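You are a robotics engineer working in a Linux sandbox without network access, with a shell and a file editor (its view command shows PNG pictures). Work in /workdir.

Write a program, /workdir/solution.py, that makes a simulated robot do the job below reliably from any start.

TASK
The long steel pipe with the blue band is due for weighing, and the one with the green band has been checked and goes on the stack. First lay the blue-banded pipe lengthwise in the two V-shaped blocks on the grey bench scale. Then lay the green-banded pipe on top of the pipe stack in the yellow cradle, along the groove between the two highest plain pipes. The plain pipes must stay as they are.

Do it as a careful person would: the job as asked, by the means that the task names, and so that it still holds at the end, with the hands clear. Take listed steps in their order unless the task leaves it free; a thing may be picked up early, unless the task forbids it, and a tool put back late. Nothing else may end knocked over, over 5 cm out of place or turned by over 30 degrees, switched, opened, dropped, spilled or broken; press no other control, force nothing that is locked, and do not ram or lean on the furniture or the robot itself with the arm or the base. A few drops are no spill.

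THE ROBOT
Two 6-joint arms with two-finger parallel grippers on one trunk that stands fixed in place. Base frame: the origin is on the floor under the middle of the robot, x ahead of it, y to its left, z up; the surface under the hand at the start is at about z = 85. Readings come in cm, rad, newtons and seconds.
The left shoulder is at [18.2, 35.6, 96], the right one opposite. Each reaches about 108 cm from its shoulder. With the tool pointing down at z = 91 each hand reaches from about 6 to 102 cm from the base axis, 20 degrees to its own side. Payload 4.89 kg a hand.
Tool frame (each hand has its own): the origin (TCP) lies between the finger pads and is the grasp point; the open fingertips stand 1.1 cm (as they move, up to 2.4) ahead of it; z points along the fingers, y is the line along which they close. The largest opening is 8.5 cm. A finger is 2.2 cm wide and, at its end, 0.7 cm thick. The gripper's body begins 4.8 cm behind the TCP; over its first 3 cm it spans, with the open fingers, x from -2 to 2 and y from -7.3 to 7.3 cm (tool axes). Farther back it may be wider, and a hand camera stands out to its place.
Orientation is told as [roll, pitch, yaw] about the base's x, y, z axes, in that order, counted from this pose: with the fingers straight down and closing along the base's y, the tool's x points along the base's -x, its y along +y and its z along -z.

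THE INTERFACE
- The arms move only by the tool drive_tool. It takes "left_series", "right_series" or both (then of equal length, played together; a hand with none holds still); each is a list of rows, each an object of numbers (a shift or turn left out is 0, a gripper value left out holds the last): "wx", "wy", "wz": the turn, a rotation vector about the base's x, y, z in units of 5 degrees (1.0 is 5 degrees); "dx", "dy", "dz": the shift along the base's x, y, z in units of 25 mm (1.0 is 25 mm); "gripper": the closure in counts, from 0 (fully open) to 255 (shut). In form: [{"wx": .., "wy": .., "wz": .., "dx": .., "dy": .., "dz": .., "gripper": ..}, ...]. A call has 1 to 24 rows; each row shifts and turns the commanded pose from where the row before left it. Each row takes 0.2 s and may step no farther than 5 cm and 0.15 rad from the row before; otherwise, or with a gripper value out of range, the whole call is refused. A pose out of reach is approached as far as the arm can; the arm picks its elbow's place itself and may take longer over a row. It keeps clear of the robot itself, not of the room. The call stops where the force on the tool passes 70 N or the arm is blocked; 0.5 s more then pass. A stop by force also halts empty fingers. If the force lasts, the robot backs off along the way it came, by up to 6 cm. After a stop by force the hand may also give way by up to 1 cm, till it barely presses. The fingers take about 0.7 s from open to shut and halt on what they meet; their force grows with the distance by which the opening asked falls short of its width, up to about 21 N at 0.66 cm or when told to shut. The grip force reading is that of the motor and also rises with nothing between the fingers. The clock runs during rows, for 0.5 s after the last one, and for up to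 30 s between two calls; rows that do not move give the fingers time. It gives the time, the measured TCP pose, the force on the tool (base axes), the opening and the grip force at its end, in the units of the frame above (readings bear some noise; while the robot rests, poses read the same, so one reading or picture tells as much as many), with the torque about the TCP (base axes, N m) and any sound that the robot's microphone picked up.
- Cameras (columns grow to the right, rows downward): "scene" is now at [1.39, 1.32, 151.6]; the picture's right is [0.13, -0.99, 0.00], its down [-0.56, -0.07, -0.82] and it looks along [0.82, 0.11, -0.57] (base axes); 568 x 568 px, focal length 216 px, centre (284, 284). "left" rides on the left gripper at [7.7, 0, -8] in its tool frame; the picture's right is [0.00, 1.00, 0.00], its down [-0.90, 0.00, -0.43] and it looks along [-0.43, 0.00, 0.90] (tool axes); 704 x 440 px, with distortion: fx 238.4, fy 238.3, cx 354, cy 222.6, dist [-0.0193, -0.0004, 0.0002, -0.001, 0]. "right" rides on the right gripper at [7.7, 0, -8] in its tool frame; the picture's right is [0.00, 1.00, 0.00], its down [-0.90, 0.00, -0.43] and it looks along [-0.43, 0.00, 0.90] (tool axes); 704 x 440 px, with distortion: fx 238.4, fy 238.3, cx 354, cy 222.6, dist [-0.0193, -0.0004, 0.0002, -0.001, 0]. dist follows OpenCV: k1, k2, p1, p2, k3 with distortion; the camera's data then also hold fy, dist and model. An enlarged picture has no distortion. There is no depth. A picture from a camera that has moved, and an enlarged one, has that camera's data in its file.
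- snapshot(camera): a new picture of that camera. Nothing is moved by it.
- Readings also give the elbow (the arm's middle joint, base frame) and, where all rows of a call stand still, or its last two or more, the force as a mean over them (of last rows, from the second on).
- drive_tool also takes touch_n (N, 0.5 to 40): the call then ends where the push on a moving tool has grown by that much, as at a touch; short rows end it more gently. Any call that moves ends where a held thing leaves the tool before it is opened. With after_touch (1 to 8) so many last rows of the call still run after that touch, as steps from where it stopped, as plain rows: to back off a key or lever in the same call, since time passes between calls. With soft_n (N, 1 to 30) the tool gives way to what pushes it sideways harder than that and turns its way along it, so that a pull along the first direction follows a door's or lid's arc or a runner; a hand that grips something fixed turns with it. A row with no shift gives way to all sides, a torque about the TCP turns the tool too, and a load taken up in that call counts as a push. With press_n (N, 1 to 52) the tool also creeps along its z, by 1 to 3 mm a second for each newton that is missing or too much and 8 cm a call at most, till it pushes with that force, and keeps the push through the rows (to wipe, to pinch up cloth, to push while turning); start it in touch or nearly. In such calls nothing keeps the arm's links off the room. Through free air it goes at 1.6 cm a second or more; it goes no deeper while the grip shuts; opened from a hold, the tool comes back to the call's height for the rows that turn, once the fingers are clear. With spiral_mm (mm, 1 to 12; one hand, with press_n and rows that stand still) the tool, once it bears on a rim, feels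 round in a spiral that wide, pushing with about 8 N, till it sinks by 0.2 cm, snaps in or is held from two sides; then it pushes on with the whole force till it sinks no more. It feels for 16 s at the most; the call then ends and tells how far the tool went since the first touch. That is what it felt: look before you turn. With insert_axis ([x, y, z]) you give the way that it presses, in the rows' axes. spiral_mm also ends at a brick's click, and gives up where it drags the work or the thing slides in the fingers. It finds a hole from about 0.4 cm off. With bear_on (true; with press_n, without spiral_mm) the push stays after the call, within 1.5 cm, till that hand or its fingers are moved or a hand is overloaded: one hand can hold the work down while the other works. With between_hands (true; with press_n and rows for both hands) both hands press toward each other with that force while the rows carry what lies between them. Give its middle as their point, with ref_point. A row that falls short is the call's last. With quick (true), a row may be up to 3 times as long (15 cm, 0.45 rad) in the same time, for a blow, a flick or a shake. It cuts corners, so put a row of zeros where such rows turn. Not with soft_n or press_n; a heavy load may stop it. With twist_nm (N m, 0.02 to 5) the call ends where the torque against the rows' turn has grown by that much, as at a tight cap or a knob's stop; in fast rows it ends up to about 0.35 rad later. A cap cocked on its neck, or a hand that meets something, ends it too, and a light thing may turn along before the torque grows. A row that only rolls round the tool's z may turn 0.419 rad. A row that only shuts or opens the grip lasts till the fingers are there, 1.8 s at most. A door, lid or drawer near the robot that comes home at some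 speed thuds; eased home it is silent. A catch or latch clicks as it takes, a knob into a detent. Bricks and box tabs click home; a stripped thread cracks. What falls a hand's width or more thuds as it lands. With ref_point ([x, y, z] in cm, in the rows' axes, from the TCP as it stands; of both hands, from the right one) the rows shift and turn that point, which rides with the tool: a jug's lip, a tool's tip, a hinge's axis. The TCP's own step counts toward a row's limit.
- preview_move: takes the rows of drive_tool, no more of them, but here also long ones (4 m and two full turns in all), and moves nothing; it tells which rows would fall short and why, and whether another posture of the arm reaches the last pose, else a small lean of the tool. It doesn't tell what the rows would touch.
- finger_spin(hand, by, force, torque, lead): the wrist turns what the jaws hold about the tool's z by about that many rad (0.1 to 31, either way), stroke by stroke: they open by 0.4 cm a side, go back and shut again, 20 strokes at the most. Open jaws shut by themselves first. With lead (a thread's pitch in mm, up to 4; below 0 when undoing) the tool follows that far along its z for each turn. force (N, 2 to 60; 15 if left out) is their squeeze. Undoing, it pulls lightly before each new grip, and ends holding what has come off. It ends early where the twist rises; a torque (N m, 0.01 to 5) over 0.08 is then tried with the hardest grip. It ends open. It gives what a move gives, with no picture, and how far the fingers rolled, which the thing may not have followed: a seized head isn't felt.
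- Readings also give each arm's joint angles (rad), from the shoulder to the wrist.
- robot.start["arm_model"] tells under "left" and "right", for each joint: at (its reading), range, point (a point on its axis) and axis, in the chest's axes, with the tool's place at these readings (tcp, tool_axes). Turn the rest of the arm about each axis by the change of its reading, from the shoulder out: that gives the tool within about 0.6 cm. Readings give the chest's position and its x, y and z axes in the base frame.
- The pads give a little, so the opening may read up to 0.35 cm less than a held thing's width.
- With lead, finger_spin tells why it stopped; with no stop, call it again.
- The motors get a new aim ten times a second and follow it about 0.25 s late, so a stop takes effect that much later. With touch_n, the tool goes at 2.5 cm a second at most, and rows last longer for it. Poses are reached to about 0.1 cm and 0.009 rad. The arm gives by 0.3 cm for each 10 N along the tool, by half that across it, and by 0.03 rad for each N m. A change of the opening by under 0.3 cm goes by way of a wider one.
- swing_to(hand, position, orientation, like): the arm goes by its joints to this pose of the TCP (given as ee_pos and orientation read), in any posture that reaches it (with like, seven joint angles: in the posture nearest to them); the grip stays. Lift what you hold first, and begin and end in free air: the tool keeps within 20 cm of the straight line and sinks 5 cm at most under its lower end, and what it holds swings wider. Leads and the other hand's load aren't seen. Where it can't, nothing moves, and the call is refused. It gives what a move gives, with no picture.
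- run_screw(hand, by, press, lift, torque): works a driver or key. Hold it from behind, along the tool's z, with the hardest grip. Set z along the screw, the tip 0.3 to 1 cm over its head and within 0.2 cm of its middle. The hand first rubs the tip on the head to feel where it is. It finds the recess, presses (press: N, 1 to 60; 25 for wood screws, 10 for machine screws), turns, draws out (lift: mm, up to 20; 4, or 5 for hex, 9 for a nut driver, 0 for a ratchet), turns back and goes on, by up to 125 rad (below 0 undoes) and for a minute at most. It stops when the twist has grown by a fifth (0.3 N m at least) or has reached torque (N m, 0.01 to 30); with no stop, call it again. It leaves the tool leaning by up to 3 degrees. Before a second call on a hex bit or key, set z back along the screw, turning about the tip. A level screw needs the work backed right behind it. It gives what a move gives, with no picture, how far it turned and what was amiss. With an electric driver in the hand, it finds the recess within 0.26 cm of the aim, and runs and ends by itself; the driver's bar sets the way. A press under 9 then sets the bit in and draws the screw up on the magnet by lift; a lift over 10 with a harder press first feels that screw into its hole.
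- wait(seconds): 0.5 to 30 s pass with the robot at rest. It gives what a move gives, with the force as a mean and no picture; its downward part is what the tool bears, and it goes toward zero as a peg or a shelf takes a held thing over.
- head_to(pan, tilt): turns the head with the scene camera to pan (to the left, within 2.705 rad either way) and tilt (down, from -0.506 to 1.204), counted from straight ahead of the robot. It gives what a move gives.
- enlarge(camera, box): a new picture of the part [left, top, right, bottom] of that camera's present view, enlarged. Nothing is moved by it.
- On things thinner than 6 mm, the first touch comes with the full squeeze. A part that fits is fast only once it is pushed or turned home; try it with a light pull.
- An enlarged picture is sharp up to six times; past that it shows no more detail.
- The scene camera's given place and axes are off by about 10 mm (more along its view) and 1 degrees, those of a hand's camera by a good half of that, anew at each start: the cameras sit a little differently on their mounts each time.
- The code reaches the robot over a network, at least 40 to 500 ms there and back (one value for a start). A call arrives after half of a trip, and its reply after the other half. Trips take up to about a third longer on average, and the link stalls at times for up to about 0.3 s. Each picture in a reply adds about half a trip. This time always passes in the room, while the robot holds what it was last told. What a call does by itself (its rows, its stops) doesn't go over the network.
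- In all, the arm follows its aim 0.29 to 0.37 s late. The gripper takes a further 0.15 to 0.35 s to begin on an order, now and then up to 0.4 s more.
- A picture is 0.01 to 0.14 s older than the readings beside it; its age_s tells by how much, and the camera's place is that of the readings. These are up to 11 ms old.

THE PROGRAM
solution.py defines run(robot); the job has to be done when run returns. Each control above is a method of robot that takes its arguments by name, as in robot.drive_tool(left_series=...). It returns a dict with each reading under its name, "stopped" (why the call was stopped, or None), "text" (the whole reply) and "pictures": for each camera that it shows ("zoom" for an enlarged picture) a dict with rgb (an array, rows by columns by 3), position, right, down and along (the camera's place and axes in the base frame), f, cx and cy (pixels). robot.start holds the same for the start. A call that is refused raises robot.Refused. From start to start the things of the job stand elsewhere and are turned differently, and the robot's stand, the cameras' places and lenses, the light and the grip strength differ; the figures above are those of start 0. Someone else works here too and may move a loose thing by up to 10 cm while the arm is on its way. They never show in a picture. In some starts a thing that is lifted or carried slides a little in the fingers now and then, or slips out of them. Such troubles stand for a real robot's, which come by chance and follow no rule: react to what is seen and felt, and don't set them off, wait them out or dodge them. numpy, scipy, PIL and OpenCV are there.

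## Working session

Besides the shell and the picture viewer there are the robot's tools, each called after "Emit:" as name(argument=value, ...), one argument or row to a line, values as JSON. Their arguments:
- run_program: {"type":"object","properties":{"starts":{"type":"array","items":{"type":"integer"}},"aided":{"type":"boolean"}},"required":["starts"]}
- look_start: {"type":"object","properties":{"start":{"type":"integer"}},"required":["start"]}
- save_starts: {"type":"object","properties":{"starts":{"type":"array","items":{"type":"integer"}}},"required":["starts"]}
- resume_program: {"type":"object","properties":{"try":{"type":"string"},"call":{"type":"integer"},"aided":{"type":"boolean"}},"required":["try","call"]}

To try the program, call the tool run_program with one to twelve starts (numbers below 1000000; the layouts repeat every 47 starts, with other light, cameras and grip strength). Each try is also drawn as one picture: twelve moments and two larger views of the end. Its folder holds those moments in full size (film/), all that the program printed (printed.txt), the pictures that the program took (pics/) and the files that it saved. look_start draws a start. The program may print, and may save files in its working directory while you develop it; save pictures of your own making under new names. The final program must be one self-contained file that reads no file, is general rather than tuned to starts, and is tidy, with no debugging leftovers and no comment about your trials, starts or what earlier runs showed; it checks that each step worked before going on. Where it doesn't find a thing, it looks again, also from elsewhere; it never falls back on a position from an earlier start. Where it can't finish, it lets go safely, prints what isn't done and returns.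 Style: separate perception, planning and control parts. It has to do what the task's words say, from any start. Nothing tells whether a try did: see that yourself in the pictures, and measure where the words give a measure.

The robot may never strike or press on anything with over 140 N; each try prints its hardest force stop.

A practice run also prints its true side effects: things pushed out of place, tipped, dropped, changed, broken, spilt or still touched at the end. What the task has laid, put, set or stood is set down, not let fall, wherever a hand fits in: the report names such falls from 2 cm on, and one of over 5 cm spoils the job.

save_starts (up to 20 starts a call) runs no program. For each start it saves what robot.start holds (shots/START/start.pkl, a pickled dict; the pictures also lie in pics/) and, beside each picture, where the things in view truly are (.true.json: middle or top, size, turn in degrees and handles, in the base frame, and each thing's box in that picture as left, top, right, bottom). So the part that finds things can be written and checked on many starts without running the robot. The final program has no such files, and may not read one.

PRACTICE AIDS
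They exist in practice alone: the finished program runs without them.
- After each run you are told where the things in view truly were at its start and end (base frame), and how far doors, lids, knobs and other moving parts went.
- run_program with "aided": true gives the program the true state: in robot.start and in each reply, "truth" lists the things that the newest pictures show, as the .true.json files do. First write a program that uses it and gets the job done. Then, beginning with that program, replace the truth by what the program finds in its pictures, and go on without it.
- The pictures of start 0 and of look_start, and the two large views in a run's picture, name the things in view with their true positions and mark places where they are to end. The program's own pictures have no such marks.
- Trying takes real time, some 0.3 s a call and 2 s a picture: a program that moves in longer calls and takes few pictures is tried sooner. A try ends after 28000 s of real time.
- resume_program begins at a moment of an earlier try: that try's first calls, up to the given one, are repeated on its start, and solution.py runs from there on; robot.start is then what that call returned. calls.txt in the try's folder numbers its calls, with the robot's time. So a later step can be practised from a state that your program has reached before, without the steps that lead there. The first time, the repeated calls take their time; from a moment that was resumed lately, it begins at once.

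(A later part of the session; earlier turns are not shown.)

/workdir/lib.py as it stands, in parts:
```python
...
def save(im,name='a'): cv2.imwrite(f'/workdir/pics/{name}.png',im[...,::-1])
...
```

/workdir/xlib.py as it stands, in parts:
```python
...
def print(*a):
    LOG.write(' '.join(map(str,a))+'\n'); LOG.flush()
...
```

```bash
cd /workdir; for n in 9 27; do echo == $n; grep -v "^  " runs/019_start$n/log.txt | cut -c1-230 | grep -v "^SEE v8\|^mount"; done
```

```text
== 9
SEE v10 blue [[1.0, 1.0], [1.0, 1.0], [0.8, 0.9]] [75.95, 40.03, 110.82] [179.87, 0.08] err [0.15, 0.03, -0.08]
MOVE blue f0.00 u0.7 l s-0 l-0 p-0 f0 t0 goal [62.61, 40.02, 110.9, 0.2, 0.0, 0.0] z [110.9, 110.9]
SEE v13 blue [[1.0, 1.0], [0.8, 0.9], [0.9, 0.9]] [62.5, 40.37, 110.63] [-179.68, 0.52] err [0.1, 0.37, -0.27]
MOVE blue f0.00 u5.6 l s13 l4 p-1 f0 t0 r s-19 l29 p-1 f0 t1 goal [42.67, -1.75, 88.8, 83.07, 0.0, -6.75] z [110.63, 117.68, 96.99, 92.3, 88.8]
SEE v17 scale [90.59, -50.27] 0.77 [90.8, -50.6, 92.3]
SEE v19 blue [[1.0, 1.0], [0.9, 0.9], [0.8, 1.0]] [42.86, -1.51, 88.4] [-96.22, 0.55] err [-0.04, 0.19, -0.4]
MOVE blue f0.00 u4.3 l s17 l1 p-2 f1 t1 r s-11 l-0 p1 f1 t0 goal [64.01, -47.95, 93.07, 171.53, -11.31, 12.5] z [88.4, 91.43, 93.03, 97.55, 93.07]
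SEE v23 scale [91.14, -50.63] -0.93 [90.8, -50.6, 92.3]
SEE v25 blue [[1.0, 1.0], [0.9, 0.9], [0.9, 0.9]] [64.03, -48.16, 92.73] [-8.86, 12.55] err [-0.37, 0.04, -0.37]
MOVE blue f0.00 u0.0 r s-18 l0 p0 f0 t1 goal [85.4, -50.53, 96.1, -0.93, 0.0, 0.0] z [92.73, 94.88, 96.18, 96.1, 96.1]
SEE v28 scale [90.63, -50.28] 0.84 [90.8, -50.6, 92.3]
SEE v30 blue [[0.9, 1.0], [0.8, 0.8], [0.9, 1.0]] [85.91, -50.57, 95.81] [-0.1, 0.7] err [-0.19, 0.03, -0.39]
SEE v32 green [[0.9, 1.0], [0.7, 0.8], [0.9, 0.9]] [79.85, -33.91, 92.42] [161.66, 10.55] err [0.05, -0.11, -0.18]
MOVE green f0.00 u5.6 l s19 l26 p-3 f1 t0 r s-5 l4 p-3 f1 t1 goal [45.21, 5.45, 88.8, 97.34, 0.0, -6.8] z [92.42, 110.42, 94.29, 92.35, 88.8]
TROUBLE the hands were stopped with the pipe
SEARCH 2 [72.62, -31.9, 94.47]
SEE v38 green [[0.9, 1.0], [0.7, 0.8], [0.9, 1.0]] [72.57, -31.72, 93.76] [154.27, 13.73] err [0.17, 0.08, -0.24]
MOVE green f0.00 u4.2 l s15 l25 p-3 f1 t0 r s-6 l15 p-2 f1 t1 goal [46.09, 4.56, 88.8, 91.72, 0.0, -21.89] z [93.76, 104.48, 95.64, 92.31, 88.8]
TROUBLE the hands were stopped with the pipe
SEARCH 2 None
SEARCH 4 [52.44, 1.56, 88.58]
SEE v46 green [[0.9, 1.0], [0.9, 0.9], [0.8, 0.9]] [52.55, 1.44, 88.54] [108.36, 0.45] err [0.05, -0.06, -0.26]
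MOVE green f0.00 u7.2 l s10 l-4 p-1 f0 t0 r s-19 l17 p-1 f0 t1 goal [69.55, 40.04, 110.9, 0.2, 0.0, 12.35] z [88.54, 94.96, 112.95, 113.9, 110.9]
SEE v50 green [[0.0, 0.0], [0.6, 0.6], [0.7, 0.7]] NONE
SEARCH 2 None
SEARCH 4 None
SEARCH 6 None
SEARCH 8 None
SEARCH 10 None
SEARCH 12 None
SEARCH 14 None
SEARCH 16 None
TROUBLE the green pipe was not found
== 27
SEE v10 blue [[1.0, 1.0], [0.9, 1.0], [0.9, 0.9]] [75.66, 40.23, 110.88] [179.99, -0.28] err [-0.14, 0.23, -0.02]
MOVE blue f0.00 u0.7 l s-0 l-0 p0 f0 t0 goal [62.61, 40.15, 110.9, 0.1, 0.0, 0.0] z [110.9, 110.9]
SEE v13 blue [[1.0, 1.0], [0.3, 1.0], [0.9, 0.9]] NONE
SEARCH 2 None
SEARCH 4 [62.5, 40.29, 109.92]
SEE v19 blue [[1.0, 1.0], [0.9, 0.9], [0.9, 1.0]] [62.59, 40.13, 110.81] [179.66, 0.1] err [-0.11, 0.13, -0.09]
MOVE blue f0.00 u5.4 l s13 l8 p-0 f0 t1 r s-19 l29 p-1 f0 t0 goal [43.86, -2.34, 88.8, 83.16, 0.0, -10.76] z [110.81, 117.55, 96.92, 92.3, 88.8]
SEE v23 scale [77.99, -50.59] 0.46 [78.2, -50.5, 92.3]
SEE v25 blue [[1.0, 1.0], [0.9, 0.9], [0.8, 1.0]] [43.75, -2.51, 89.13] [-98.2, -0.62] err [-0.05, -0.31, 0.33]
MOVE blue f0.00 u3.0 l s15 l8 p-1 f1 t1 r s-15 l-4 p0 f1 t0 goal [57.23, -49.75, 93.85, 175.05, -13.42, 17.44] z [89.13, 92.13, 95.13, 99.56, 93.85]
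SEE v29 scale [78.0, -50.61] 0.35 [78.2, -50.5, 92.3]
SEE v31 blue [[1.0, 1.0], [0.9, 0.9], [0.9, 1.0]] [57.25, -49.88, 94.16] [-4.46, 12.9] err [0.35, -0.08, 0.36]
MOVE blue f0.00 u0.0 r s-16 l3 p0 f0 t0 goal [78.0, -50.61, 96.1, 0.35, 0.0, 0.0] z [94.16, 95.34, 96.18, 96.1, 96.1]
SEE v34 scale [78.02, -50.65] 0.49 [78.2, -50.5, 92.3]
SEE v36 blue [[0.8, 1.0], [0.8, 0.8], [1.0, 1.0]] [78.19, -50.55, 96.57] [0.23, 0.23] err [0.09, -0.05, 0.37]
SEE v38 green [[0.9, 0.9], [0.8, 0.8], [0.9, 0.9]] [78.39, -30.02, 94.73] [0.21, -0.68] err [0.29, -0.02, 0.33]
MOVE green f0.00 u4.0 l s7 l41 p-3 f1 t1 r s-7 l12 p-0 f1 t0 goal [46.97, 5.66, 88.8, -270.45, 0.0, -18.02] z [94.73, 106.04, 95.19, 91.8, 88.8]
SEE v42 green [[1.0, 1.0], [0.9, 0.9], [0.8, 1.0]] [47.5, 5.68, 89.22] [-87.79, -0.71] err [0.1, -0.32, 0.42]
MOVE green f0.00 u6.7 l s10 l-10 p-1 f0 t0 r s-19 l11 p-1 f0 t1 goal [69.58, 40.16, 110.9, 0.1, 0.0, 18.7] z [89.22, 97.52, 109.55, 114.31, 110.9]
TROUBLE the hands were stopped with the pipe
SEARCH 2 None
SEARCH 4 [78.0, 3.73, 92.66]
SEE v50 green [[1.0, 1.0], [0.8, 0.9], [0.9, 0.9]] [77.7, 3.54, 93.01] [-170.19, -11.57] err [-0.6, -0.26, 0.51]
MOVE green f0.00 u1.7 l s11 l-4 p-3 f0 t0 r s-13 l-1 p-0 f0 t1 goal [43.29, -4.9, 88.8, 85.24, 0.0, 2.32] z [93.01, 97.7, 95.35, 92.31, 88.8]
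SEE v54 green [[1.0, 1.0], [0.9, 0.9], [0.8, 1.0]] [43.17, -5.13, 89.2] [-94.19, -0.78] err [-0.03, -0.53, 0.4]
MOVE green f0.00 u6.6 l s12 l-12 p-1 f0 t1 r s-17 l12 p-1 f0 t0 goal [67.72, 40.16, 110.9, 0.1, 0.0, 21.16] z [89.2, 92.22, 97.98, 116.44, 110.9]
SEE v58 green [[0.9, 1.0], [0.6, 0.8], [0.8, 0.9]] [68.12, 40.01, 111.78] [179.43, -2.44] err [-0.08, 0.01, 0.78]
MOVE green f0.00 u4.9 l s12 l15 p-1 f0 t0 r s-19 l33 p-0 f0 t1 goal [42.78, -3.08, 88.8, 86.16, 0.0, -30.15] z [111.78, 117.01, 96.66, 92.3, 88.8]
TROUBLE the hand found no pipe
SEARCH 2 None
SEARCH 4 [68.02, 40.2, 111.08]
SEE v66 green [[0.9, 1.0], [0.9, 1.0], [0.8, 0.9]] [68.17, 40.16, 111.89] [179.85, -2.57] err [-0.03, 0.16, 0.89]
MOVE green f0.00 u4.9 l s12 l15 p-1 f0 t1 r s-19 l31 p-0 f0 t0 goal [42.91, -3.26, 88.8, 86.28, 0.0, -17.66] z [111.89, 117.07, 96.69, 92.3, 88.8]
TROUBLE the hands were stopped with the pipe
```

View /workdir/runs/019_start9/film.png

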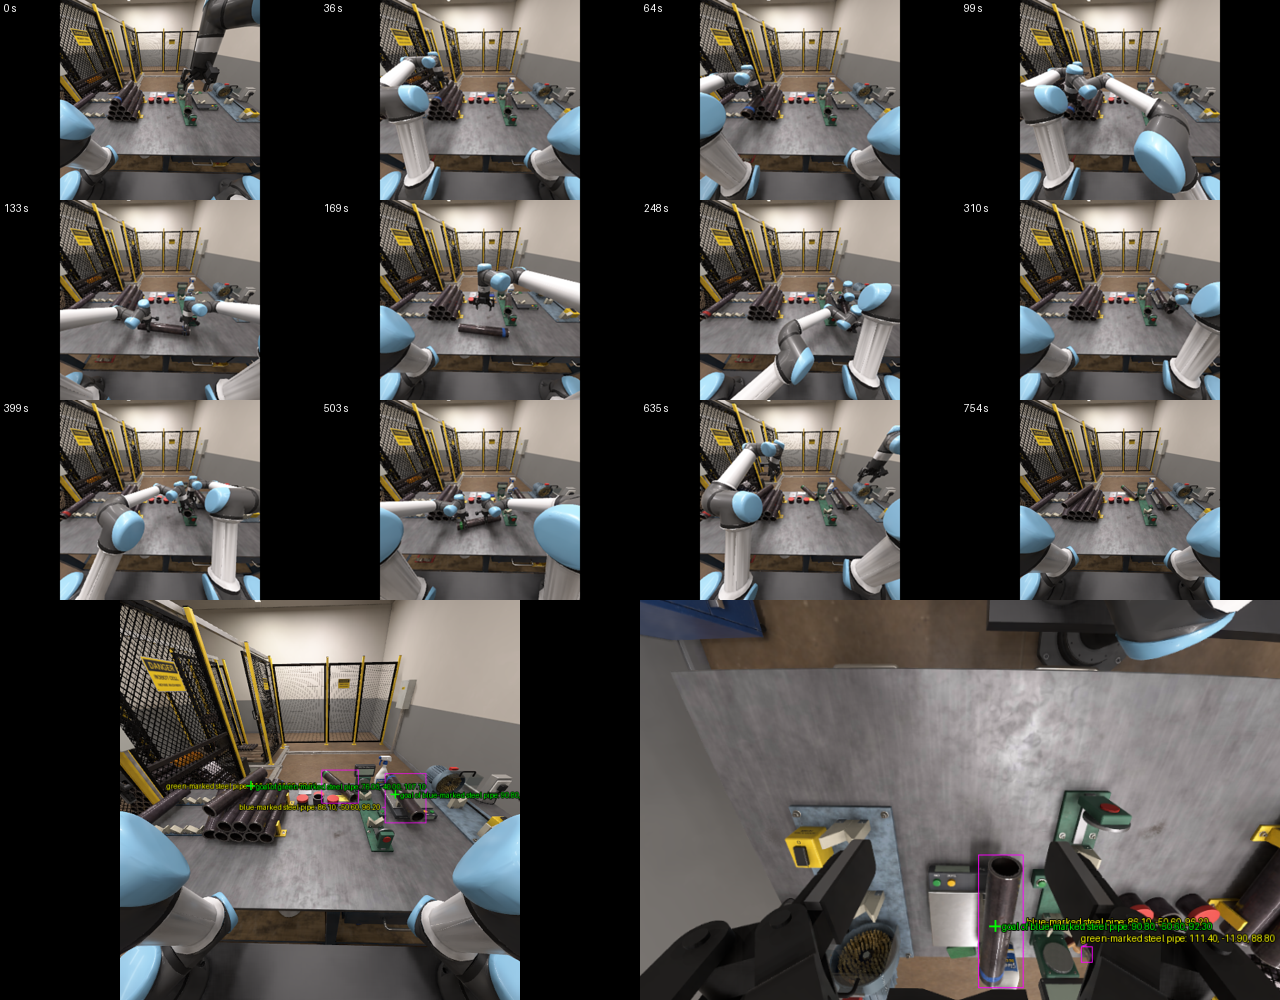

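```bash
cd /workdir; awk '/^MOVE green/{n++} n>=1' runs/019_start9/log.txt | grep -v "^SEE\|^SEARCH" | cut -c1-200 | grep -v "_straddle\|go_straight" | head -120
```

```text
MOVE green f0.00 u5.6 l s19 l26 p-3 f1 t0 r s-5 l4 p-3 f1 t1 goal [45.21, 5.45, 88.8, 97.34, 0.0, -6.8] z [92.42, 110.42, 94.29, 92.35, 88.8]
  379 take L 61.7 -28.1 95.4 F[0, 2, 0] T0.1 o7.63 R 84.9 -35.5 91.0 F[0, -2, 4] T-0.1 o7.61 | [79.8, -33.8, 92.6]  
  382 _twist/take L 61.7 -28.2 95.2 F[2, 3, 1] T2.5 o8.63 R 84.8 -35.5 90.7 F[-4, -5, 0] T-2.4 o8.48 | [79.8, -33.8, 92.6]  
  387 _lead/carry L 55.0 -28.7 111.8 F[1, 2, -11] T1.7 o8.63 R 78.0 -35.9 106.8 F[-1, -3, -39] T-2.5 o8.54 | [72.8, -34.2, 108.1]  
  389 _lead/carry L 54.4 -28.8 113.4 F[2, 3, -10] T1.7 o8.63 R 77.5 -36.0 108.6 F[-3, -3, -38] T-2.5 o8.54 | [72.3, -34.2, 109.8]  
  390 _twist/_tighten L 54.3 -28.8 113.4 F[4, 0, -9] T2.8 o8.63 R 77.4 -35.9 108.6 F[-4, 0, -38] T-3.0 o8.54 | [72.3, -34.3, 109.8]  
  392 _lead/carry L 53.1 -24.6 111.1 F[5, 0, -11] T1.0 o8.40 R 75.6 -33.0 105.3 F[-4, -5, -42] T-1.7 o8.32 | [70.5, -31.0, 106.0] stopped in row 6 (right hand): the force on the tool passed its limit 
  394 _twist/put_down L 52.9 -24.6 111.4 F[-1, 2, -7] T2.4 o8.40 R 75.8 -32.8 106.7 F[2, -2, -40] T-2.8 o8.32 | [70.6, -30.9, 107.0]  
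  399 put_down L 52.9 -24.5 100.4 F[-1, 3, -6] T2.5 o8.42 R 75.7 -32.7 95.7 F[2, -2, -39] T-2.6 o8.36 | [70.6, -30.8, 96.0]  
  401 _twist/put_down R 75.7 -32.8 95.7 F[0, -2, -38] T-2.8 o8.36 | [70.6, -30.9, 96.0]  
  402 put_down R 75.9 -33.0 96.2 F[-3, -9, -3] T-1.2 o7.57 | [70.6, -30.9, 95.1] stopped in row 4 (right hand): the force on the tool changed by as muc 
  404 _twist/put_down L 53.2 -24.2 100.2 F[4, 8, -15] T2.8 o8.35 | [70.6, -30.9, 95.1]  
  405 put_down L 53.3 -24.1 100.0 F[0, 4, -14] T0.7 o8.35 | [70.7, -30.9, 95.0] stopped in row 3 (left hand): the force on the tool changed by as much 
  407 _twist/put_down L 53.4 -24.0 99.8 F[2, 3, -12] T0.5 o8.31 | [70.9, -30.8, 94.9] stopped in row 3 (right hand): the force on the tool passed its limit  
  408 put_down L 53.6 -23.8 99.5 F[6, 6, -15] T0.8 o8.31 | [71.1, -30.8, 94.7] stopped in row 3 (left hand): the force on the tool changed by as much 
  409 _twist/put_down L 53.6 -23.9 99.6 F[7, 3, -15] T2.5 o8.31 | [71.1, -30.8, 94.7]  
  411 put_down L 53.7 -23.8 99.3 F[0, 5, -12] T0.6 o8.31 | [71.2, -30.8, 94.6] stopped in row 3 (left hand): the force on the tool changed by as much 
  412 _twist/put_down L 53.7 -23.9 99.4 F[0, 6, -12] T2.4 o8.31 | [71.2, -30.8, 94.6]  
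  413 put_down L 53.9 -23.7 99.2 F[3, 4, -15] T0.7 o8.27 | [71.5, -30.8, 94.5] stopped in row 3 (left hand): the force on the tool changed by as much 
  415 _twist/leave L 54.0 -23.2 99.0 F[0, 18, -15] T-1.6 o7.89 | [72.4, -31.3, 94.1]  
  418 leave L 53.8 -23.4 98.9 F[-1, 15, -11] T-0.6 o8.55 R 76.5 -33.2 99.7 F[0, 0, 0] T0.0 o8.54 | [72.4, -31.2, 94.0]  
  421 leave L 55.9 -20.8 106.0 F[0, 1, 0] T-0.0 o8.52 R 77.4 -33.0 107.1 F[0, 0, 0] T0.0 o8.54 | [72.4, -31.8, 94.0]  
TROUBLE the hands were stopped with the pipe
MOVE green f0.00 u4.2 l s15 l25 p-3 f1 t0 r s-6 l15 p-2 f1 t1 goal [46.09, 4.56, 88.8, 91.72, 0.0, -21.89] z [93.76, 104.48, 95.64, 92.31, 88.8]
  471 take L 59.0 -25.6 96.9 F[0, -3, 3] T0.2 o7.65 R 77.8 -34.6 91.8 F[-1, -6, 2] T-0.2 o7.55 | [72.5, -31.8, 93.9]  
  473 take L 59.0 -25.6 96.9 F[0, -5, 3] T-0.1 o7.65 R 77.8 -34.6 91.8 F[5, -1, 0] T0.2 o7.55 | [72.5, -31.8, 93.9]  
  474 take L 59.0 -25.6 96.8 F[-1, 2, 1] T0.3 o7.65 R 77.8 -34.6 91.8 F[2, -5, 0] T-0.3 o7.55 | [72.5, -31.8, 93.9]  
  477 _twist/take L 58.9 -25.6 96.6 F[-2, -4, 0] T2.5 o8.54 R 77.8 -34.5 91.6 F[1, -1, 1] T-2.5 o8.47 | [72.6, -31.8, 93.9]  
  483 _lead/carry L 59.0 -21.6 107.5 F[0, 1, -10] T2.3 o8.57 R 77.8 -30.4 102.3 F[0, -1, -38] T-2.2 o8.62 | [72.6, -27.8, 104.4]  
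  484 _twist/_tighten L 59.0 -21.5 107.5 F[3, 2, -11] T3.0 o8.57 R 77.8 -30.4 102.4 F[-2, -2, -36] T-3.3 o8.62 | [72.6, -27.8, 104.4]  
  488 _lead/carry L 54.3 -4.7 102.1 F[-1, 2, -10] T2.9 o8.57 R 70.2 -18.7 98.2 F[0, -3, -36] T-3.2 o8.64 | [65.8, -14.7, 99.8]  
  491 _lead/carry L 50.7 11.2 96.7 F[2, 3, -8] T3.0 o8.57 R 62.3 -6.5 94.1 F[-1, -3, -39] T-3.5 o8.60 | [59.0, -1.5, 94.8]  
  494 _lead/carry L 47.9 16.2 94.0 F[3, 1, -12] T0.8 o8.54 R 54.0 -4.3 92.8 F[-2, -3, -35] T-1.4 o8.46 | [52.3, 1.5, 92.4] stopped in row 9 (right hand): the force on the tool passed its limit  
  495 _twist/put_down L 47.9 16.2 94.0 F[0, 5, -11] T2.7 o8.54 R 54.0 -4.3 92.9 F[0, -4, -36] T-2.7 o8.46 | [52.3, 1.5, 92.5]  
  497 put_down L 47.9 16.3 91.2 F[2, 1, -14] T0.7 o8.43 R 54.0 -4.3 90.5 F[-2, -3, -32] T-1.1 o8.37 | [52.3, 1.5, 89.8] stopped in row 8 (right hand): the force on the tool changed by as muc 
  499 _twist/put_down L 47.8 16.2 91.2 F[2, 2, -14] T2.3 o8.43 R 54.0 -4.3 90.5 F[-2, -3, -30] T-2.8 o8.37 | [52.3, 1.5, 89.8]  
  500 put_down L 47.9 16.3 90.8 F[2, 1, -13] T0.6 o8.42 R 54.0 -4.3 90.4 F[-2, -2, -33] T-1.1 o8.34 | [52.3, 1.5, 89.5] stopped in row 3 (right hand): the force on the tool changed by as muc 
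  501 _twist/put_down L 47.9 16.2 90.8 F[0, 1, -12] T2.5 o8.42 R 54.0 -4.3 90.5 F[-2, 0, -31] T-2.6 o8.34 | [52.3, 1.5, 89.5]  
  503 put_down L 47.9 16.3 90.4 F[3, 1, -14] T0.6 o8.35 R 53.9 -4.3 90.5 F[-3, -2, -32] T-1.1 o8.23 | [52.3, 1.4, 89.3] stopped in row 3 (right hand): the force on the tool changed by as muc 
  504 _twist/put_down L 47.8 16.2 90.4 F[1, 2, -12] T2.5 o8.35 R 53.9 -4.3 90.5 F[-3, -1, -30] T-2.6 o8.23 | [52.2, 1.4, 89.3]  
  505 put_down L 47.8 16.3 89.9 F[4, 3, -20] T0.8 o8.26 R 53.8 -4.3 91.1 F[-7, -4, -12] T-1.0 o7.90 | [52.2, 1.4, 89.0] stopped in row 3 (right hand): the force on the tool changed by as muc 
  507 _twist/put_down L 47.8 16.3 90.0 F[2, 4, -17] T2.6 o8.26 R 53.9 -4.4 91.2 F[-6, -4, -15] T-2.6 o7.90 | [52.2, 1.4, 89.0]  
  508 put_down L 47.8 16.3 89.7 F[1, 1, -9] T0.6 o8.26 R 53.7 -4.3 91.5 F[-4, 1, -23] T-1.1 o7.63 | [52.3, 1.4, 88.8] stopped in row 3 (right hand): the force on the tool changed by as muc 
  510 _twist/put_down L 47.7 16.3 89.7 F[-2, -3, -3] T1.6 o8.26 R 53.8 -4.2 93.9 F[4, 1, 4] T-0.4 o5.10 | [52.4, 1.5, 88.8]  
  511 put_down L 47.7 16.3 89.8 F[-5, 0, -8] T0.4 o8.26 R 53.9 -4.3 95.1 F[0, 0, 0] T0.0 o3.83 | [52.4, 1.5, 88.8] stopped in row 3 (right hand): the force on the tool changed by as muc 
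  513 _twist/leave L 47.9 16.6 89.8 F[4, 5, -6] T-2.3 o8.13 | [52.6, 1.6, 88.8]  
  517 leave L 47.9 16.3 89.7 F[-1, 0, 1] T-0.1 o8.51 R 54.0 -4.4 93.8 F[0, -1, 0] T-0.0 o8.53 | [52.5, 1.5, 88.8]  
  520 leave L 49.5 16.8 97.0 F[1, 0, 0] T-0.0 o8.51 R 53.3 -4.1 101.4 F[0, 0, -1] T-0.0 o8.53 | [52.5, 1.5, 88.8]  
TROUBLE the hands were stopped with the pipe
MOVE green f0.00 u7.2 l s10 l-4 p-1 f0 t0 r s-19 l17 p-1 f0 t1 goal [69.55, 40.04, 110.9, 0.2, 0.0, 12.35] z [88.54, 94.96, 112.95, 113.9, 110.9]
  590 take L 49.4 11.2 88.1 F[-6, -2, 2] T0.0 o7.61 R 58.5 -16.9 88.1 F[-4, -2, 1] T-0.1 o7.60 | [52.6, 1.6, 88.8]  
  591 take L 49.4 11.2 88.0 F[-4, -4, 0] T-0.4 o7.61 R 58.5 -16.9 88.1 F[0, 1, 1] T0.2 o7.60 | [52.6, 1.6, 88.8]  
  593 take L 49.5 11.2 88.0 F[0, 0, 0] T-0.3 o7.61 R 58.5 -16.9 88.0 F[1, 1, 1] T0.1 o7.60 | [52.6, 1.6, 88.8]  
  595 _twist/take L 49.4 11.2 87.9 F[1, -2, -1] T2.7 o8.46 R 58.5 -16.8 87.9 F[0, 3, 1] T-3.4 o8.44 | [52.6, 1.6, 88.8]  
  598 _lead/carry L 49.4 11.2 94.4 F[0, -3, -34] T3.0 o8.54 R 58.5 -16.8 94.4 F[1, 3, -12] T-3.0 o8.49 | [52.6, 1.6, 95.3]  
  603 _lead/carry L 67.1 18.1 112.3 F[-4, 2, -34] T3.1 o8.54 R 49.8 -5.8 112.2 F[3, -2, -14] T-2.3 o8.60 | [61.2, 9.9, 113.0]  
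  608 _lead/carry L 74.4 29.7 112.7 F[-4, -1, -32] T3.0 o8.54 R 48.2 16.3 112.5 F[5, 0, -15] T-2.4 o8.60 | [65.5, 25.0, 113.3]  
  612 _lead/carry L 79.8 40.4 113.1 F[-3, 3, -33] T2.9 o8.57 R 50.3 40.3 113.0 F[2, -3, -14] T-2.3 o8.60 | [69.7, 40.2, 113.7]  
  614 _meet/carry L 79.8 40.2 113.2 F[-4, 4, -32] T3.2 o8.57 R 50.4 40.3 113.2 F[3, -4, -15] T-2.1 o8.60 | [69.7, 40.0, 113.9]  
  616 _lead/lay L 79.9 40.1 112.4 F[-4, 3, -25] T3.2 o8.57 R 50.4 40.3 112.3 F[4, -5, -11] T-2.0 o8.60 | [69.8, 40.0, 113.1]  
  617 _twist/_tighten L 79.9 40.1 112.4 F[-4, 2, -26] T3.2 o8.57 R 50.4 40.3 112.3 F[6, 0, -11] T-2.9 o8.60 | [69.8, 40.0, 113.0]  
  618 settle/lay L 79.9 40.1 112.3 F[-1, 4, -17] T3.2 o8.57 R 50.4 40.2 112.4 F[4, -1, -5] T-2.9 o8.60 | [69.8, 40.0, 113.0]  
  620 settle/lay L 79.9 40.2 112.3 F[5, 1, -5] T3.1 o8.57 R 50.4 40.1 112.5 F[5, 0, -1] T-2.9 o8.60 | [69.8, 40.0, 113.0]  
  621 settle/lay L 79.9 40.2 112.3 F[2, 1, 1] T3.1 o8.57 R 50.4 40.1 112.5 F[5, 0, 0] T-2.9 o8.60 | [69.8, 40.0, 113.0]  
  623 _twist/leave L 79.8 40.0 112.3 F[-2, 0, 6] T-0.1 o7.69 R 50.3 40.2 112.5 F[0, -1, 3] T0.3 o7.58 | [69.7, 39.9, 113.0]  
  627 leave L 79.8 39.9 112.7 F[0, -4, 0] T0.0 o8.52 R 50.2 40.1 112.4 F[1, -1, -1] T-0.0 o8.52 | [69.7, 39.5, 113.0]  
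  629 leave L 79.6 38.9 118.3 F[0, 0, -1] T-0.0 o8.52 R 50.2 36.7 118.5 F[1, 0, 0] T-0.0 o8.52 | [89.2, 6.4, 95.0]  
TROUBLE the green pipe was not found
```

```bash
cd /workdir; cat mont.py; ls runs/019_start9/ runs/019_start9/film; ls runs/019_start9/pics | tr '\n' ' ' | head -c 1500
```

```text
import sys,glob
from PIL import Image
d=sys.argv[1]; H=int(sys.argv[2]); ims=[]
for n in sys.argv[3:]:
    im=Image.open(glob.glob(f'{d}/{n}*.png')[0]).convert('RGB'); ims.append(im.resize((int(im.width*H/im.height),H),Image.LANCZOS))
rows=[[]];w=0
for im in ims:
    if w+im.width>1500: rows.append([]);w=0
    rows[-1].append(im);w+=im.width
W=Image.new('RGB',(max(sum(i.width for i in r) for r in rows),H*len(rows)))
for j,r in enumerate(rows):
    x=0
    for im in r: W.paste(im,(x,j*H)); x+=im.width
W.save('pics/a.png')
runs/019_start9/:
calls.txt
film
film.png
log.txt
pics
printed.txt
solution.py
view000.pkl
view001.pkl
view002.pkl
view003.pkl
view004.pkl
view005.pkl
view006.pkl
view007.pkl
view008.pkl
view009.pkl
view010.pkl
view011.pkl
view012.pkl
view013.pkl
view014.pkl
view015.pkl
view016.pkl
view017.pkl
view018.pkl
view019.pkl
view020.pkl
view021.pkl
view022.pkl
view023.pkl
view024.pkl
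view025.pkl
view026.pkl
view027.pkl
view028.pkl
view029.pkl
view030.pkl
view031.pkl
view032.pkl
view033.pkl
view034.pkl
view035.pkl
view036.pkl
view037.pkl
view038.pkl
view039.pkl
view040.pkl
view041.pkl
view042.pkl
view043.pkl
view044.pkl
view045.pkl
view046.pkl
view047.pkl
view048.pkl
view049.pkl
view050.pkl
view051.pkl
view052.pkl
view053.pkl
view054.pkl
view055.pkl
view056.pkl
view057.pkl
view058.pkl
view059.pkl
view060.pkl
view061.pkl
view062.pkl
view063.pkl
view064.pkl
view065.pkl

runs/019_start9/film:
00_0s.png
01_36s.png
02_64s.png
03_99s.png
04_133s.png
05_169s.png
06_248s.png
07_310s.png
08_399s.png
09_503s.png
10_635s.png
11_754s.png
000_left.json 000_left.png 000_right.json 000_right.png 000_scene.json 000_scene.png 002_right.json 002_right.png 003_left.json 003_left.png 006_right.json 006_right.png 007_left.json 007_left.png 009_right.json 009_right.png 010_left.json 010_left.png 013_right.json 013_right.png 014_left.json 014_left.png 017_left.json 017_left.png 019_left.json 019_left.png 022_left.json 022_left.png 043_left.json 043_left.png 046_left.json 046_left.png 050_left.json 050_left.png 051_right.json 051_right.png 086_right.json 086_right.png 088_right.json 088_right.png 091_right.json 091_right.png 094_right.json 094_right.png 097_left.json 097_left.png 098_right.json 098_right.png 129_right.json 129_right.png 131_right.json 131_right.png 133_right.json 133_right.png 135_right.json 135_right.png 138_right.json 138_right.png 162_right.json 162_right.png 164_right.json 164_right.png 166_right.json 166_right.png 168_right.json 168_right.png 170_right.json 170_right.png 172_right.json 172_right.png 176_left.json 176_left.png 177_right.json 177_right.png 209_right.json 209_right.png 211_right.json 211_right.png 213_right.json 213_right.png 215_right.json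 215_right.png 219_left.json 219_left.png 220_right.json 220_right.png 253_right.json 253_right.png 255_right.json 255_right.png 259_right.json 259_right.png 262_right.json 262_right.png 264_right.json 264_right.png 267_right.json 267_right.png 270_left.json 270_left.png 271_right.json 271_right.png 298_left.json 298_left.png 300_left.json 300_left.p
```

```bash
cd /workdir; python3 mont.py runs/019_start9/pics 300 017_left 043_left 046_left 097_left 270_left 298_left 300_left 253_right 264_right; grep -n "" runs/019_start9/log.txt | sed -n '/MOVE blue f0.00 u0.7/,/SEE v17/p' | grep -v _straddle | cut -c1-170 | head -60
```

```text
9:MOVE blue f0.00 u0.7 l s-0 l-0 p-0 f0 t0 goal [62.61, 40.02, 110.9, 0.2, 0.0, 0.0] z [110.9, 110.9]
10:  38 go_straight/take L 75.9 40.1 117.5 F[0, 0, -1] T0.0 o8.51 | [75.8, 40.0, 110.9]  
13:  47 take/slide L 76.0 40.0 110.2 F[3, -6, 3] T-0.0 o7.60 | [75.8, 40.0, 110.9]  
14:  48 take/slide L 75.9 40.0 110.2 F[5, -3, 0] T0.3 o7.60 | [75.8, 40.0, 110.9]  
15:  51 _twist/take L 75.8 40.0 109.9 F[0, -3, -1] T2.7 o8.33 | [75.8, 40.0, 110.9]  
16:  54 _lead/slide L 71.8 40.0 109.9 F[12, -1, -1] T2.1 o8.40 | [71.9, 40.0, 110.9]  
17:  58 _lead/slide L 67.3 40.0 109.9 F[12, -3, -1] T2.0 o8.40 | [67.5, 40.0, 110.9]  
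18:  61 _lead/slide L 62.8 40.0 110.0 F[14, -4, 0] T1.7 o8.45 | [63.0, 40.0, 111.0]  
19:  62 slide/slide L 62.2 40.0 110.0 F[14, -3, 0] T1.7 o8.45 | [62.5, 40.0, 111.0]  
20:  64 settle/slide L 62.2 40.0 110.0 F[11, -1, 1] T1.7 o8.45 | [62.4, 40.0, 111.0]  
21:  66 _twist/leave L 62.0 40.0 110.2 F[0, -1, 1] T-0.2 o7.59 | [62.4, 40.0, 110.9]  
22:  69 leave/slide L 62.0 40.0 110.1 F[-1, 0, 0] T0.0 o8.51 | [62.4, 40.0, 110.9]  
23:  71 leave/slide L 61.9 40.0 117.6 F[0, 0, 0] T-0.0 o8.51 | [62.4, 40.0, 110.9]  
24:SEE v13 blue [[1.0, 1.0], [0.8, 0.9], [0.9, 0.9]] [62.5, 40.37, 110.63] [-179.68, 0.52] err [0.1, 0.37, -0.27]
25:MOVE blue f0.00 u5.6 l s13 l4 p-1 f0 t0 r s-19 l29 p-1 f0 t1 goal [42.67, -1.75, 88.8, 83.07, 0.0, -6.75] z [110.63, 117.68, 96.99, 92.3, 88.8]
26:  94 go_straight/take L 75.4 39.9 117.1 F[0, 0, 1] T0.0 o8.51 R 43.5 37.0 116.6 F[0, 0, 1] T0.0 o8.52 | [62.4, 40.0, 110.9]  
31:  109 take L 75.4 40.0 110.3 F[0, -6, 4] T-0.3 o7.60 R 43.5 40.4 110.2 F[-1, -6, -1] T-0.1 o7.63 | [62.4, 40.0, 110.9]  
32:  110 take L 75.4 40.0 110.2 F[0, -3, 2] T0.5 o7.60 R 43.6 40.4 110.2 F[1, 1, 0] T-0.2 o7.63 | [62.4, 40.0, 110.9]  
33:  114 _twist/take L 75.2 40.0 109.9 F[-3, -8, 0] T2.5 o8.51 R 43.6 40.5 110.1 F[0, 4, 0] T-2.5 o8.52 | [62.5, 40.0, 110.9]  
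34:  117 _lead/carry L 75.4 35.3 116.8 F[-3, 0, -31] T2.3 o8.51 R 43.8 35.4 117.3 F[2, -2, -13] T-2.4 o8.59 | [62.6, 35.1, 117.8]  
35:  119 _meet/carry L 75.5 35.1 117.3 F[-5, 2, -33] T2.5 o8.51 R 43.8 35.4 117.4 F[4, -1, -14] T-2.3 o8.59 | [62.7, 35.0, 118.2]  
36:  124 _lead/carry L 69.9 19.7 106.8 F[-2, -2, -32] T2.2 o8.58 R 39.4 11.0 107.0 F[3, 0, -15] T-2.5 o8.59 | [57.6, 16.0, 107.7]  
37:  128 _lead/carry L 63.5 3.9 96.3 F[-1, 0, -32] T2.3 o8.58 R 36.7 -13.1 96.5 F[0, 1, -15] T-2.4 o8.59 | [52.7, -3.1, 97.1]  
38:  133 _lead/carry L 44.4 11.1 91.8 F[-1, -1, -32] T2.3 o8.58 R 40.1 -20.4 91.7 F[0, 1, -14] T-2.6 o8.59 | [42.7, -1.7, 92.5]  
39:  135 _lead/lay L 44.3 11.1 90.2 F[-3, 1, -31] T2.6 o8.58 R 40.0 -20.4 90.0 F[2, -2, -14] T-2.1 o8.59 | [42.7, -1.7, 90.7]  
40:  136 _twist/_tighten L 44.4 11.1 90.2 F[1, -2, -33] T2.8 o8.58 R 40.0 -20.3 89.9 F[-1, 1, -15] T-3.2 o8.59 | [42.7, -1.6, 90.7]  
41:  138 settle/lay L 44.3 11.0 89.6 F[0, -2, -34] T2.8 o8.58 R 40.1 -20.4 89.4 F[1, 2, -13] T-3.1 o8.59 | [42.7, -1.7, 90.2]  
42:  139 settle/lay L 44.3 11.0 88.9 F[1, 0, -31] T2.8 o8.60 R 40.1 -20.4 88.8 F[0, 2, -17] T-3.1 o8.59 | [42.7, -1.7, 89.5]  
43:  141 settle/lay L 44.3 11.1 88.3 F[0, 0, -34] T2.4 o8.60 R 40.1 -20.4 88.2 F[-1, -1, -8] T-3.3 o8.59 | [42.7, -1.7, 88.9]  
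44:  142 settle/lay L 44.4 11.1 88.2 F[-2, 3, -21] T2.3 o8.60 R 40.2 -20.4 88.2 F[-2, -3, 7] T-3.4 o8.59 | [42.7, -1.6, 88.8]  
45:  144 settle/lay L 44.4 11.1 88.3 F[-7, 3, -6] T2.1 o8.60 R 40.1 -20.4 88.2 F[4, -6, 3] T-3.5 o8.59 | [42.7, -1.6, 88.8]  
46:  145 settle/lay L 44.4 11.1 88.3 F[-4, 1, -3] T2.6 o8.60 R 40.0 -20.4 88.2 F[2, -1, -4] T-2.7 o8.59 | [42.7, -1.6, 88.8]  
47:  146 settle/lay L 44.4 11.0 88.3 F[-2, -3, 0] T2.5 o8.60 R 40.1 -20.4 88.2 F[-1, 0, 0] T-2.7 o8.59 | [42.7, -1.7, 88.8]  
48:  149 _twist/leave L 44.3 11.2 88.0 F[7, -3, -3] T0.0 o7.60 R 40.2 -20.4 88.3 F[-8, 4, 5] T-0.3 o7.64 | [42.7, -1.7, 88.8]  
49:  152 leave L 44.1 11.2 88.0 F[0, -1, 0] T-0.0 o8.54 R 40.2 -20.4 88.4 F[0, 0, -1] T0.0 o8.52 | [42.9, -1.7, 88.8]  
50:  155 leave L 43.5 11.2 94.5 F[0, 1, 0] T0.0 o8.54 R 43.0 -20.9 94.7 F[1, 1, 0] T-0.0 o8.52 | [42.9, -1.7, 88.8]  
51:SEE v17 scale [90.59, -50.27] 0.77 [90.8, -50.6, 92.3]
```

View /workdir/pics/a.png

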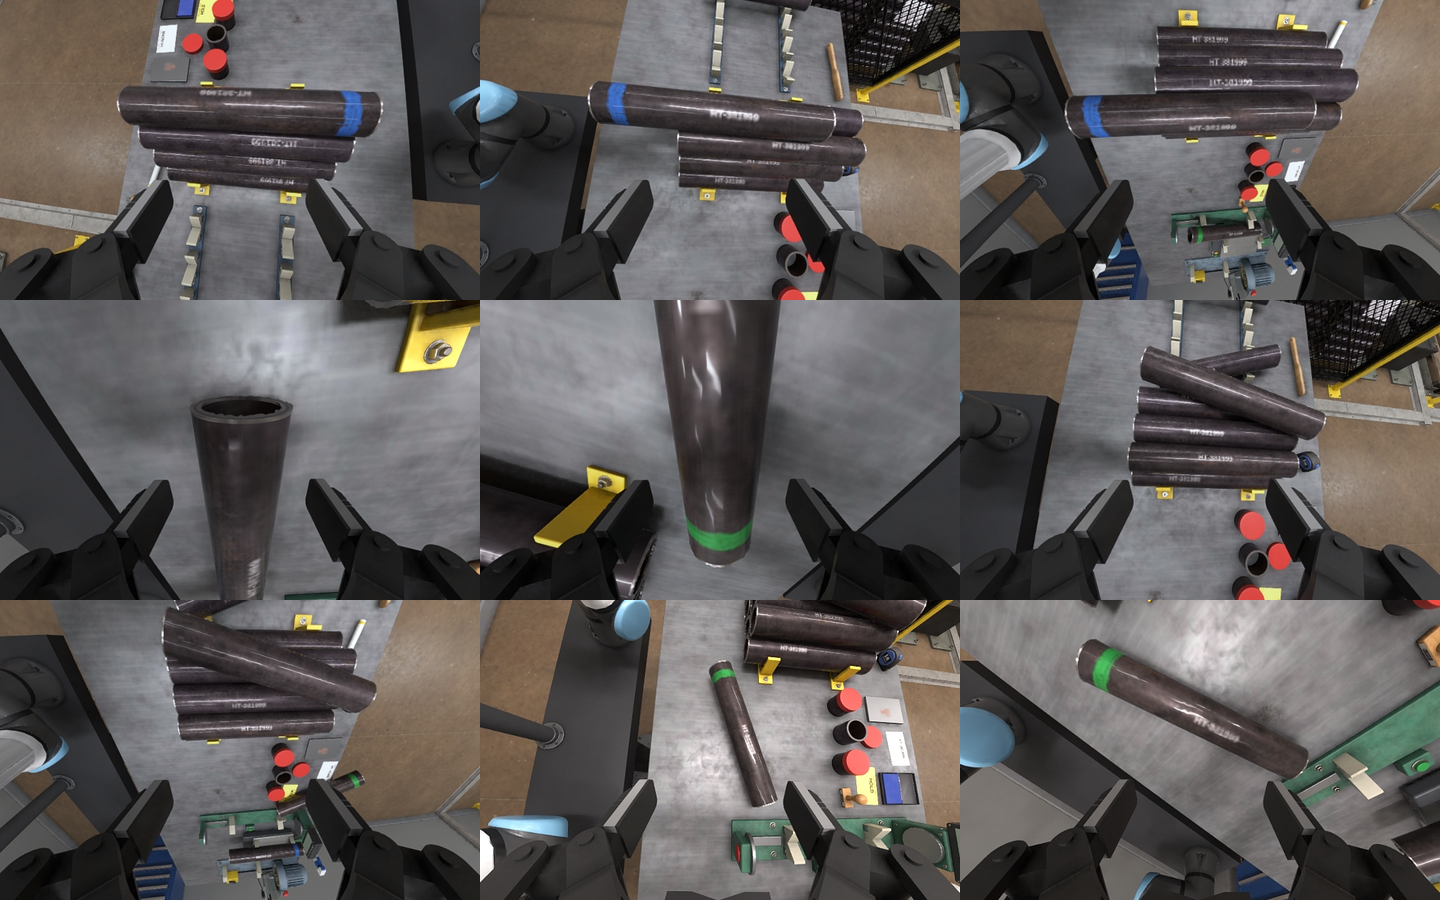

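```bash
cd /workdir; python3 mont.py runs/019_start9/pics 440 253_right 255_right 259_right 262_right 086_right 211_right
```

```text
(no output)
```

View /workdir/pics/a.png

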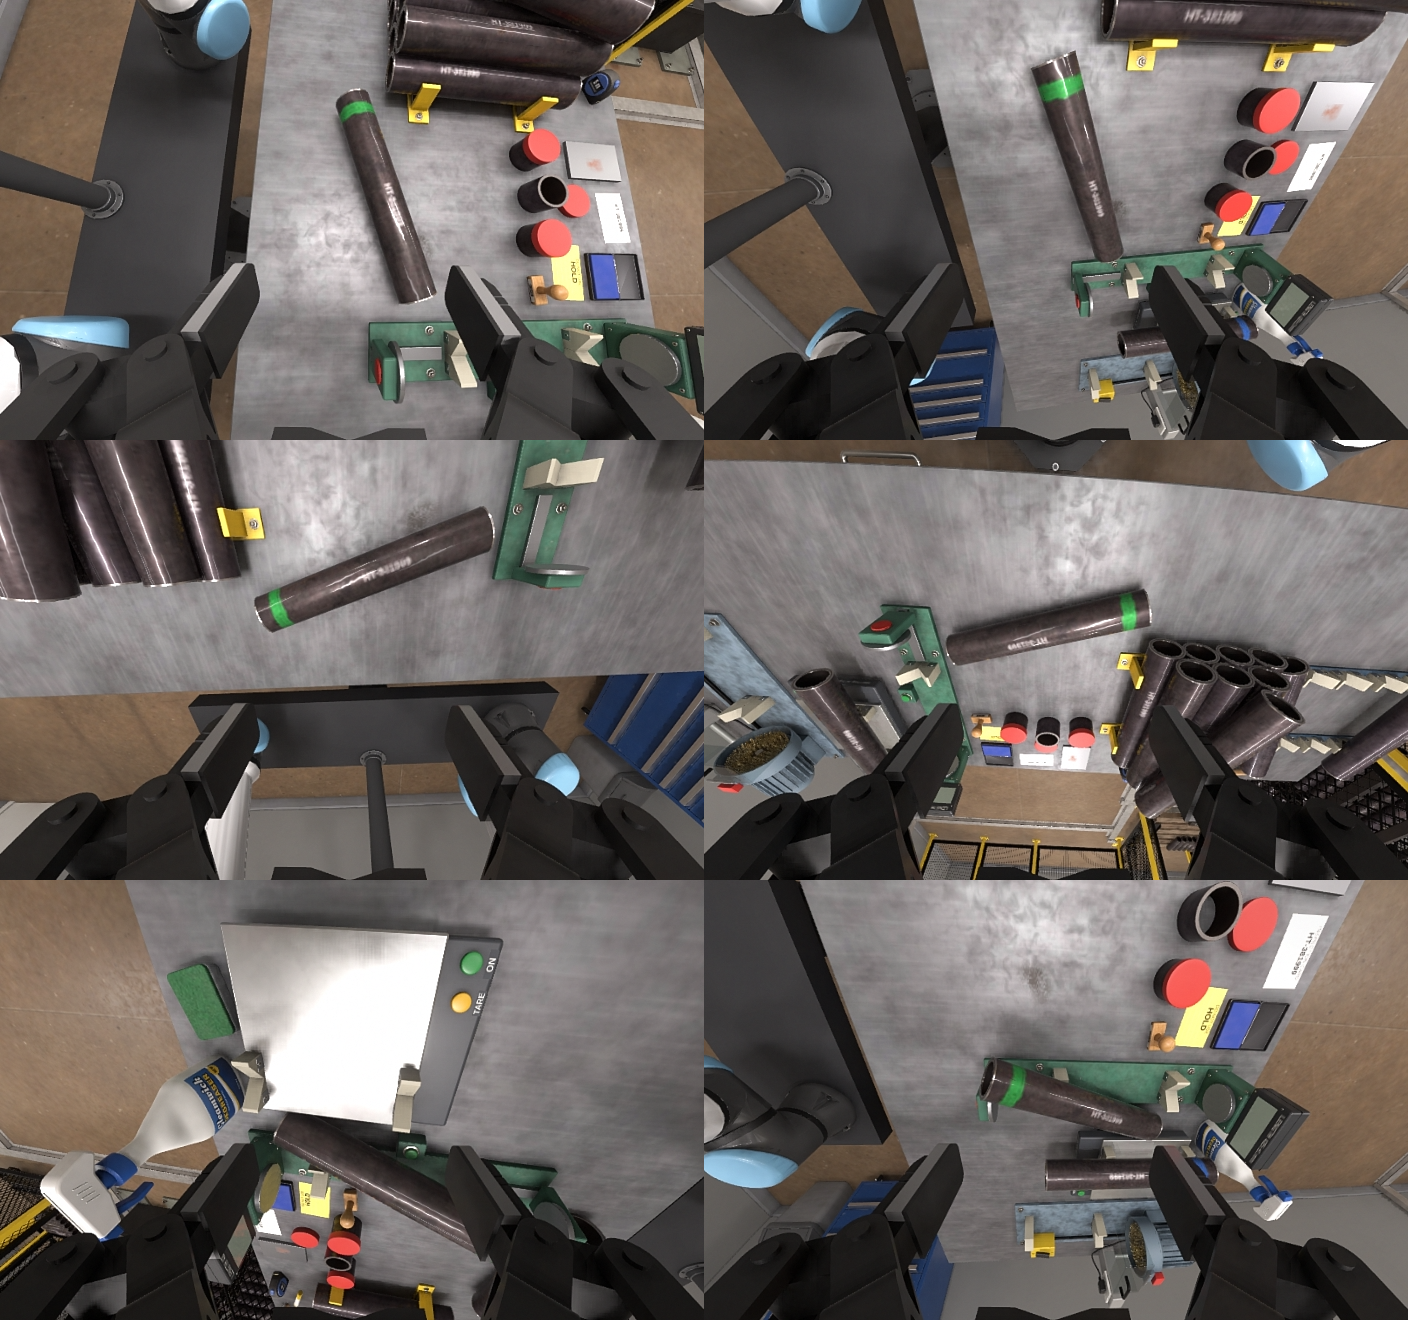

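```bash
cd /workdir; python3 - <<E
from PIL import Image
import glob
ims=[]
for n in ['05','06','07','08','09','10']:
    im=Image.open(glob.glob(f'runs/019_start9/film/{n}*')[0]).convert('RGB'); w,h=im.size
    ims.append(im.crop((int(w*.05),int(h*.25),int(w*.65),int(h*.75))).resize((480,400),Image.LANCZOS))
W=Image.new('RGB',(1440,800))
for i,im in enumerate(ims): W.paste(im,(i%3*480,i//3*400))
W.save('pics/a.png'); print(w,h)
E
sed -n 1,3p runs/019_start9/calls.txt | cut -c1-300
```

```text
640 400
1 3.2 s drive_tool
2 3.4 s snapshot
3 3.7 s snapshot
```

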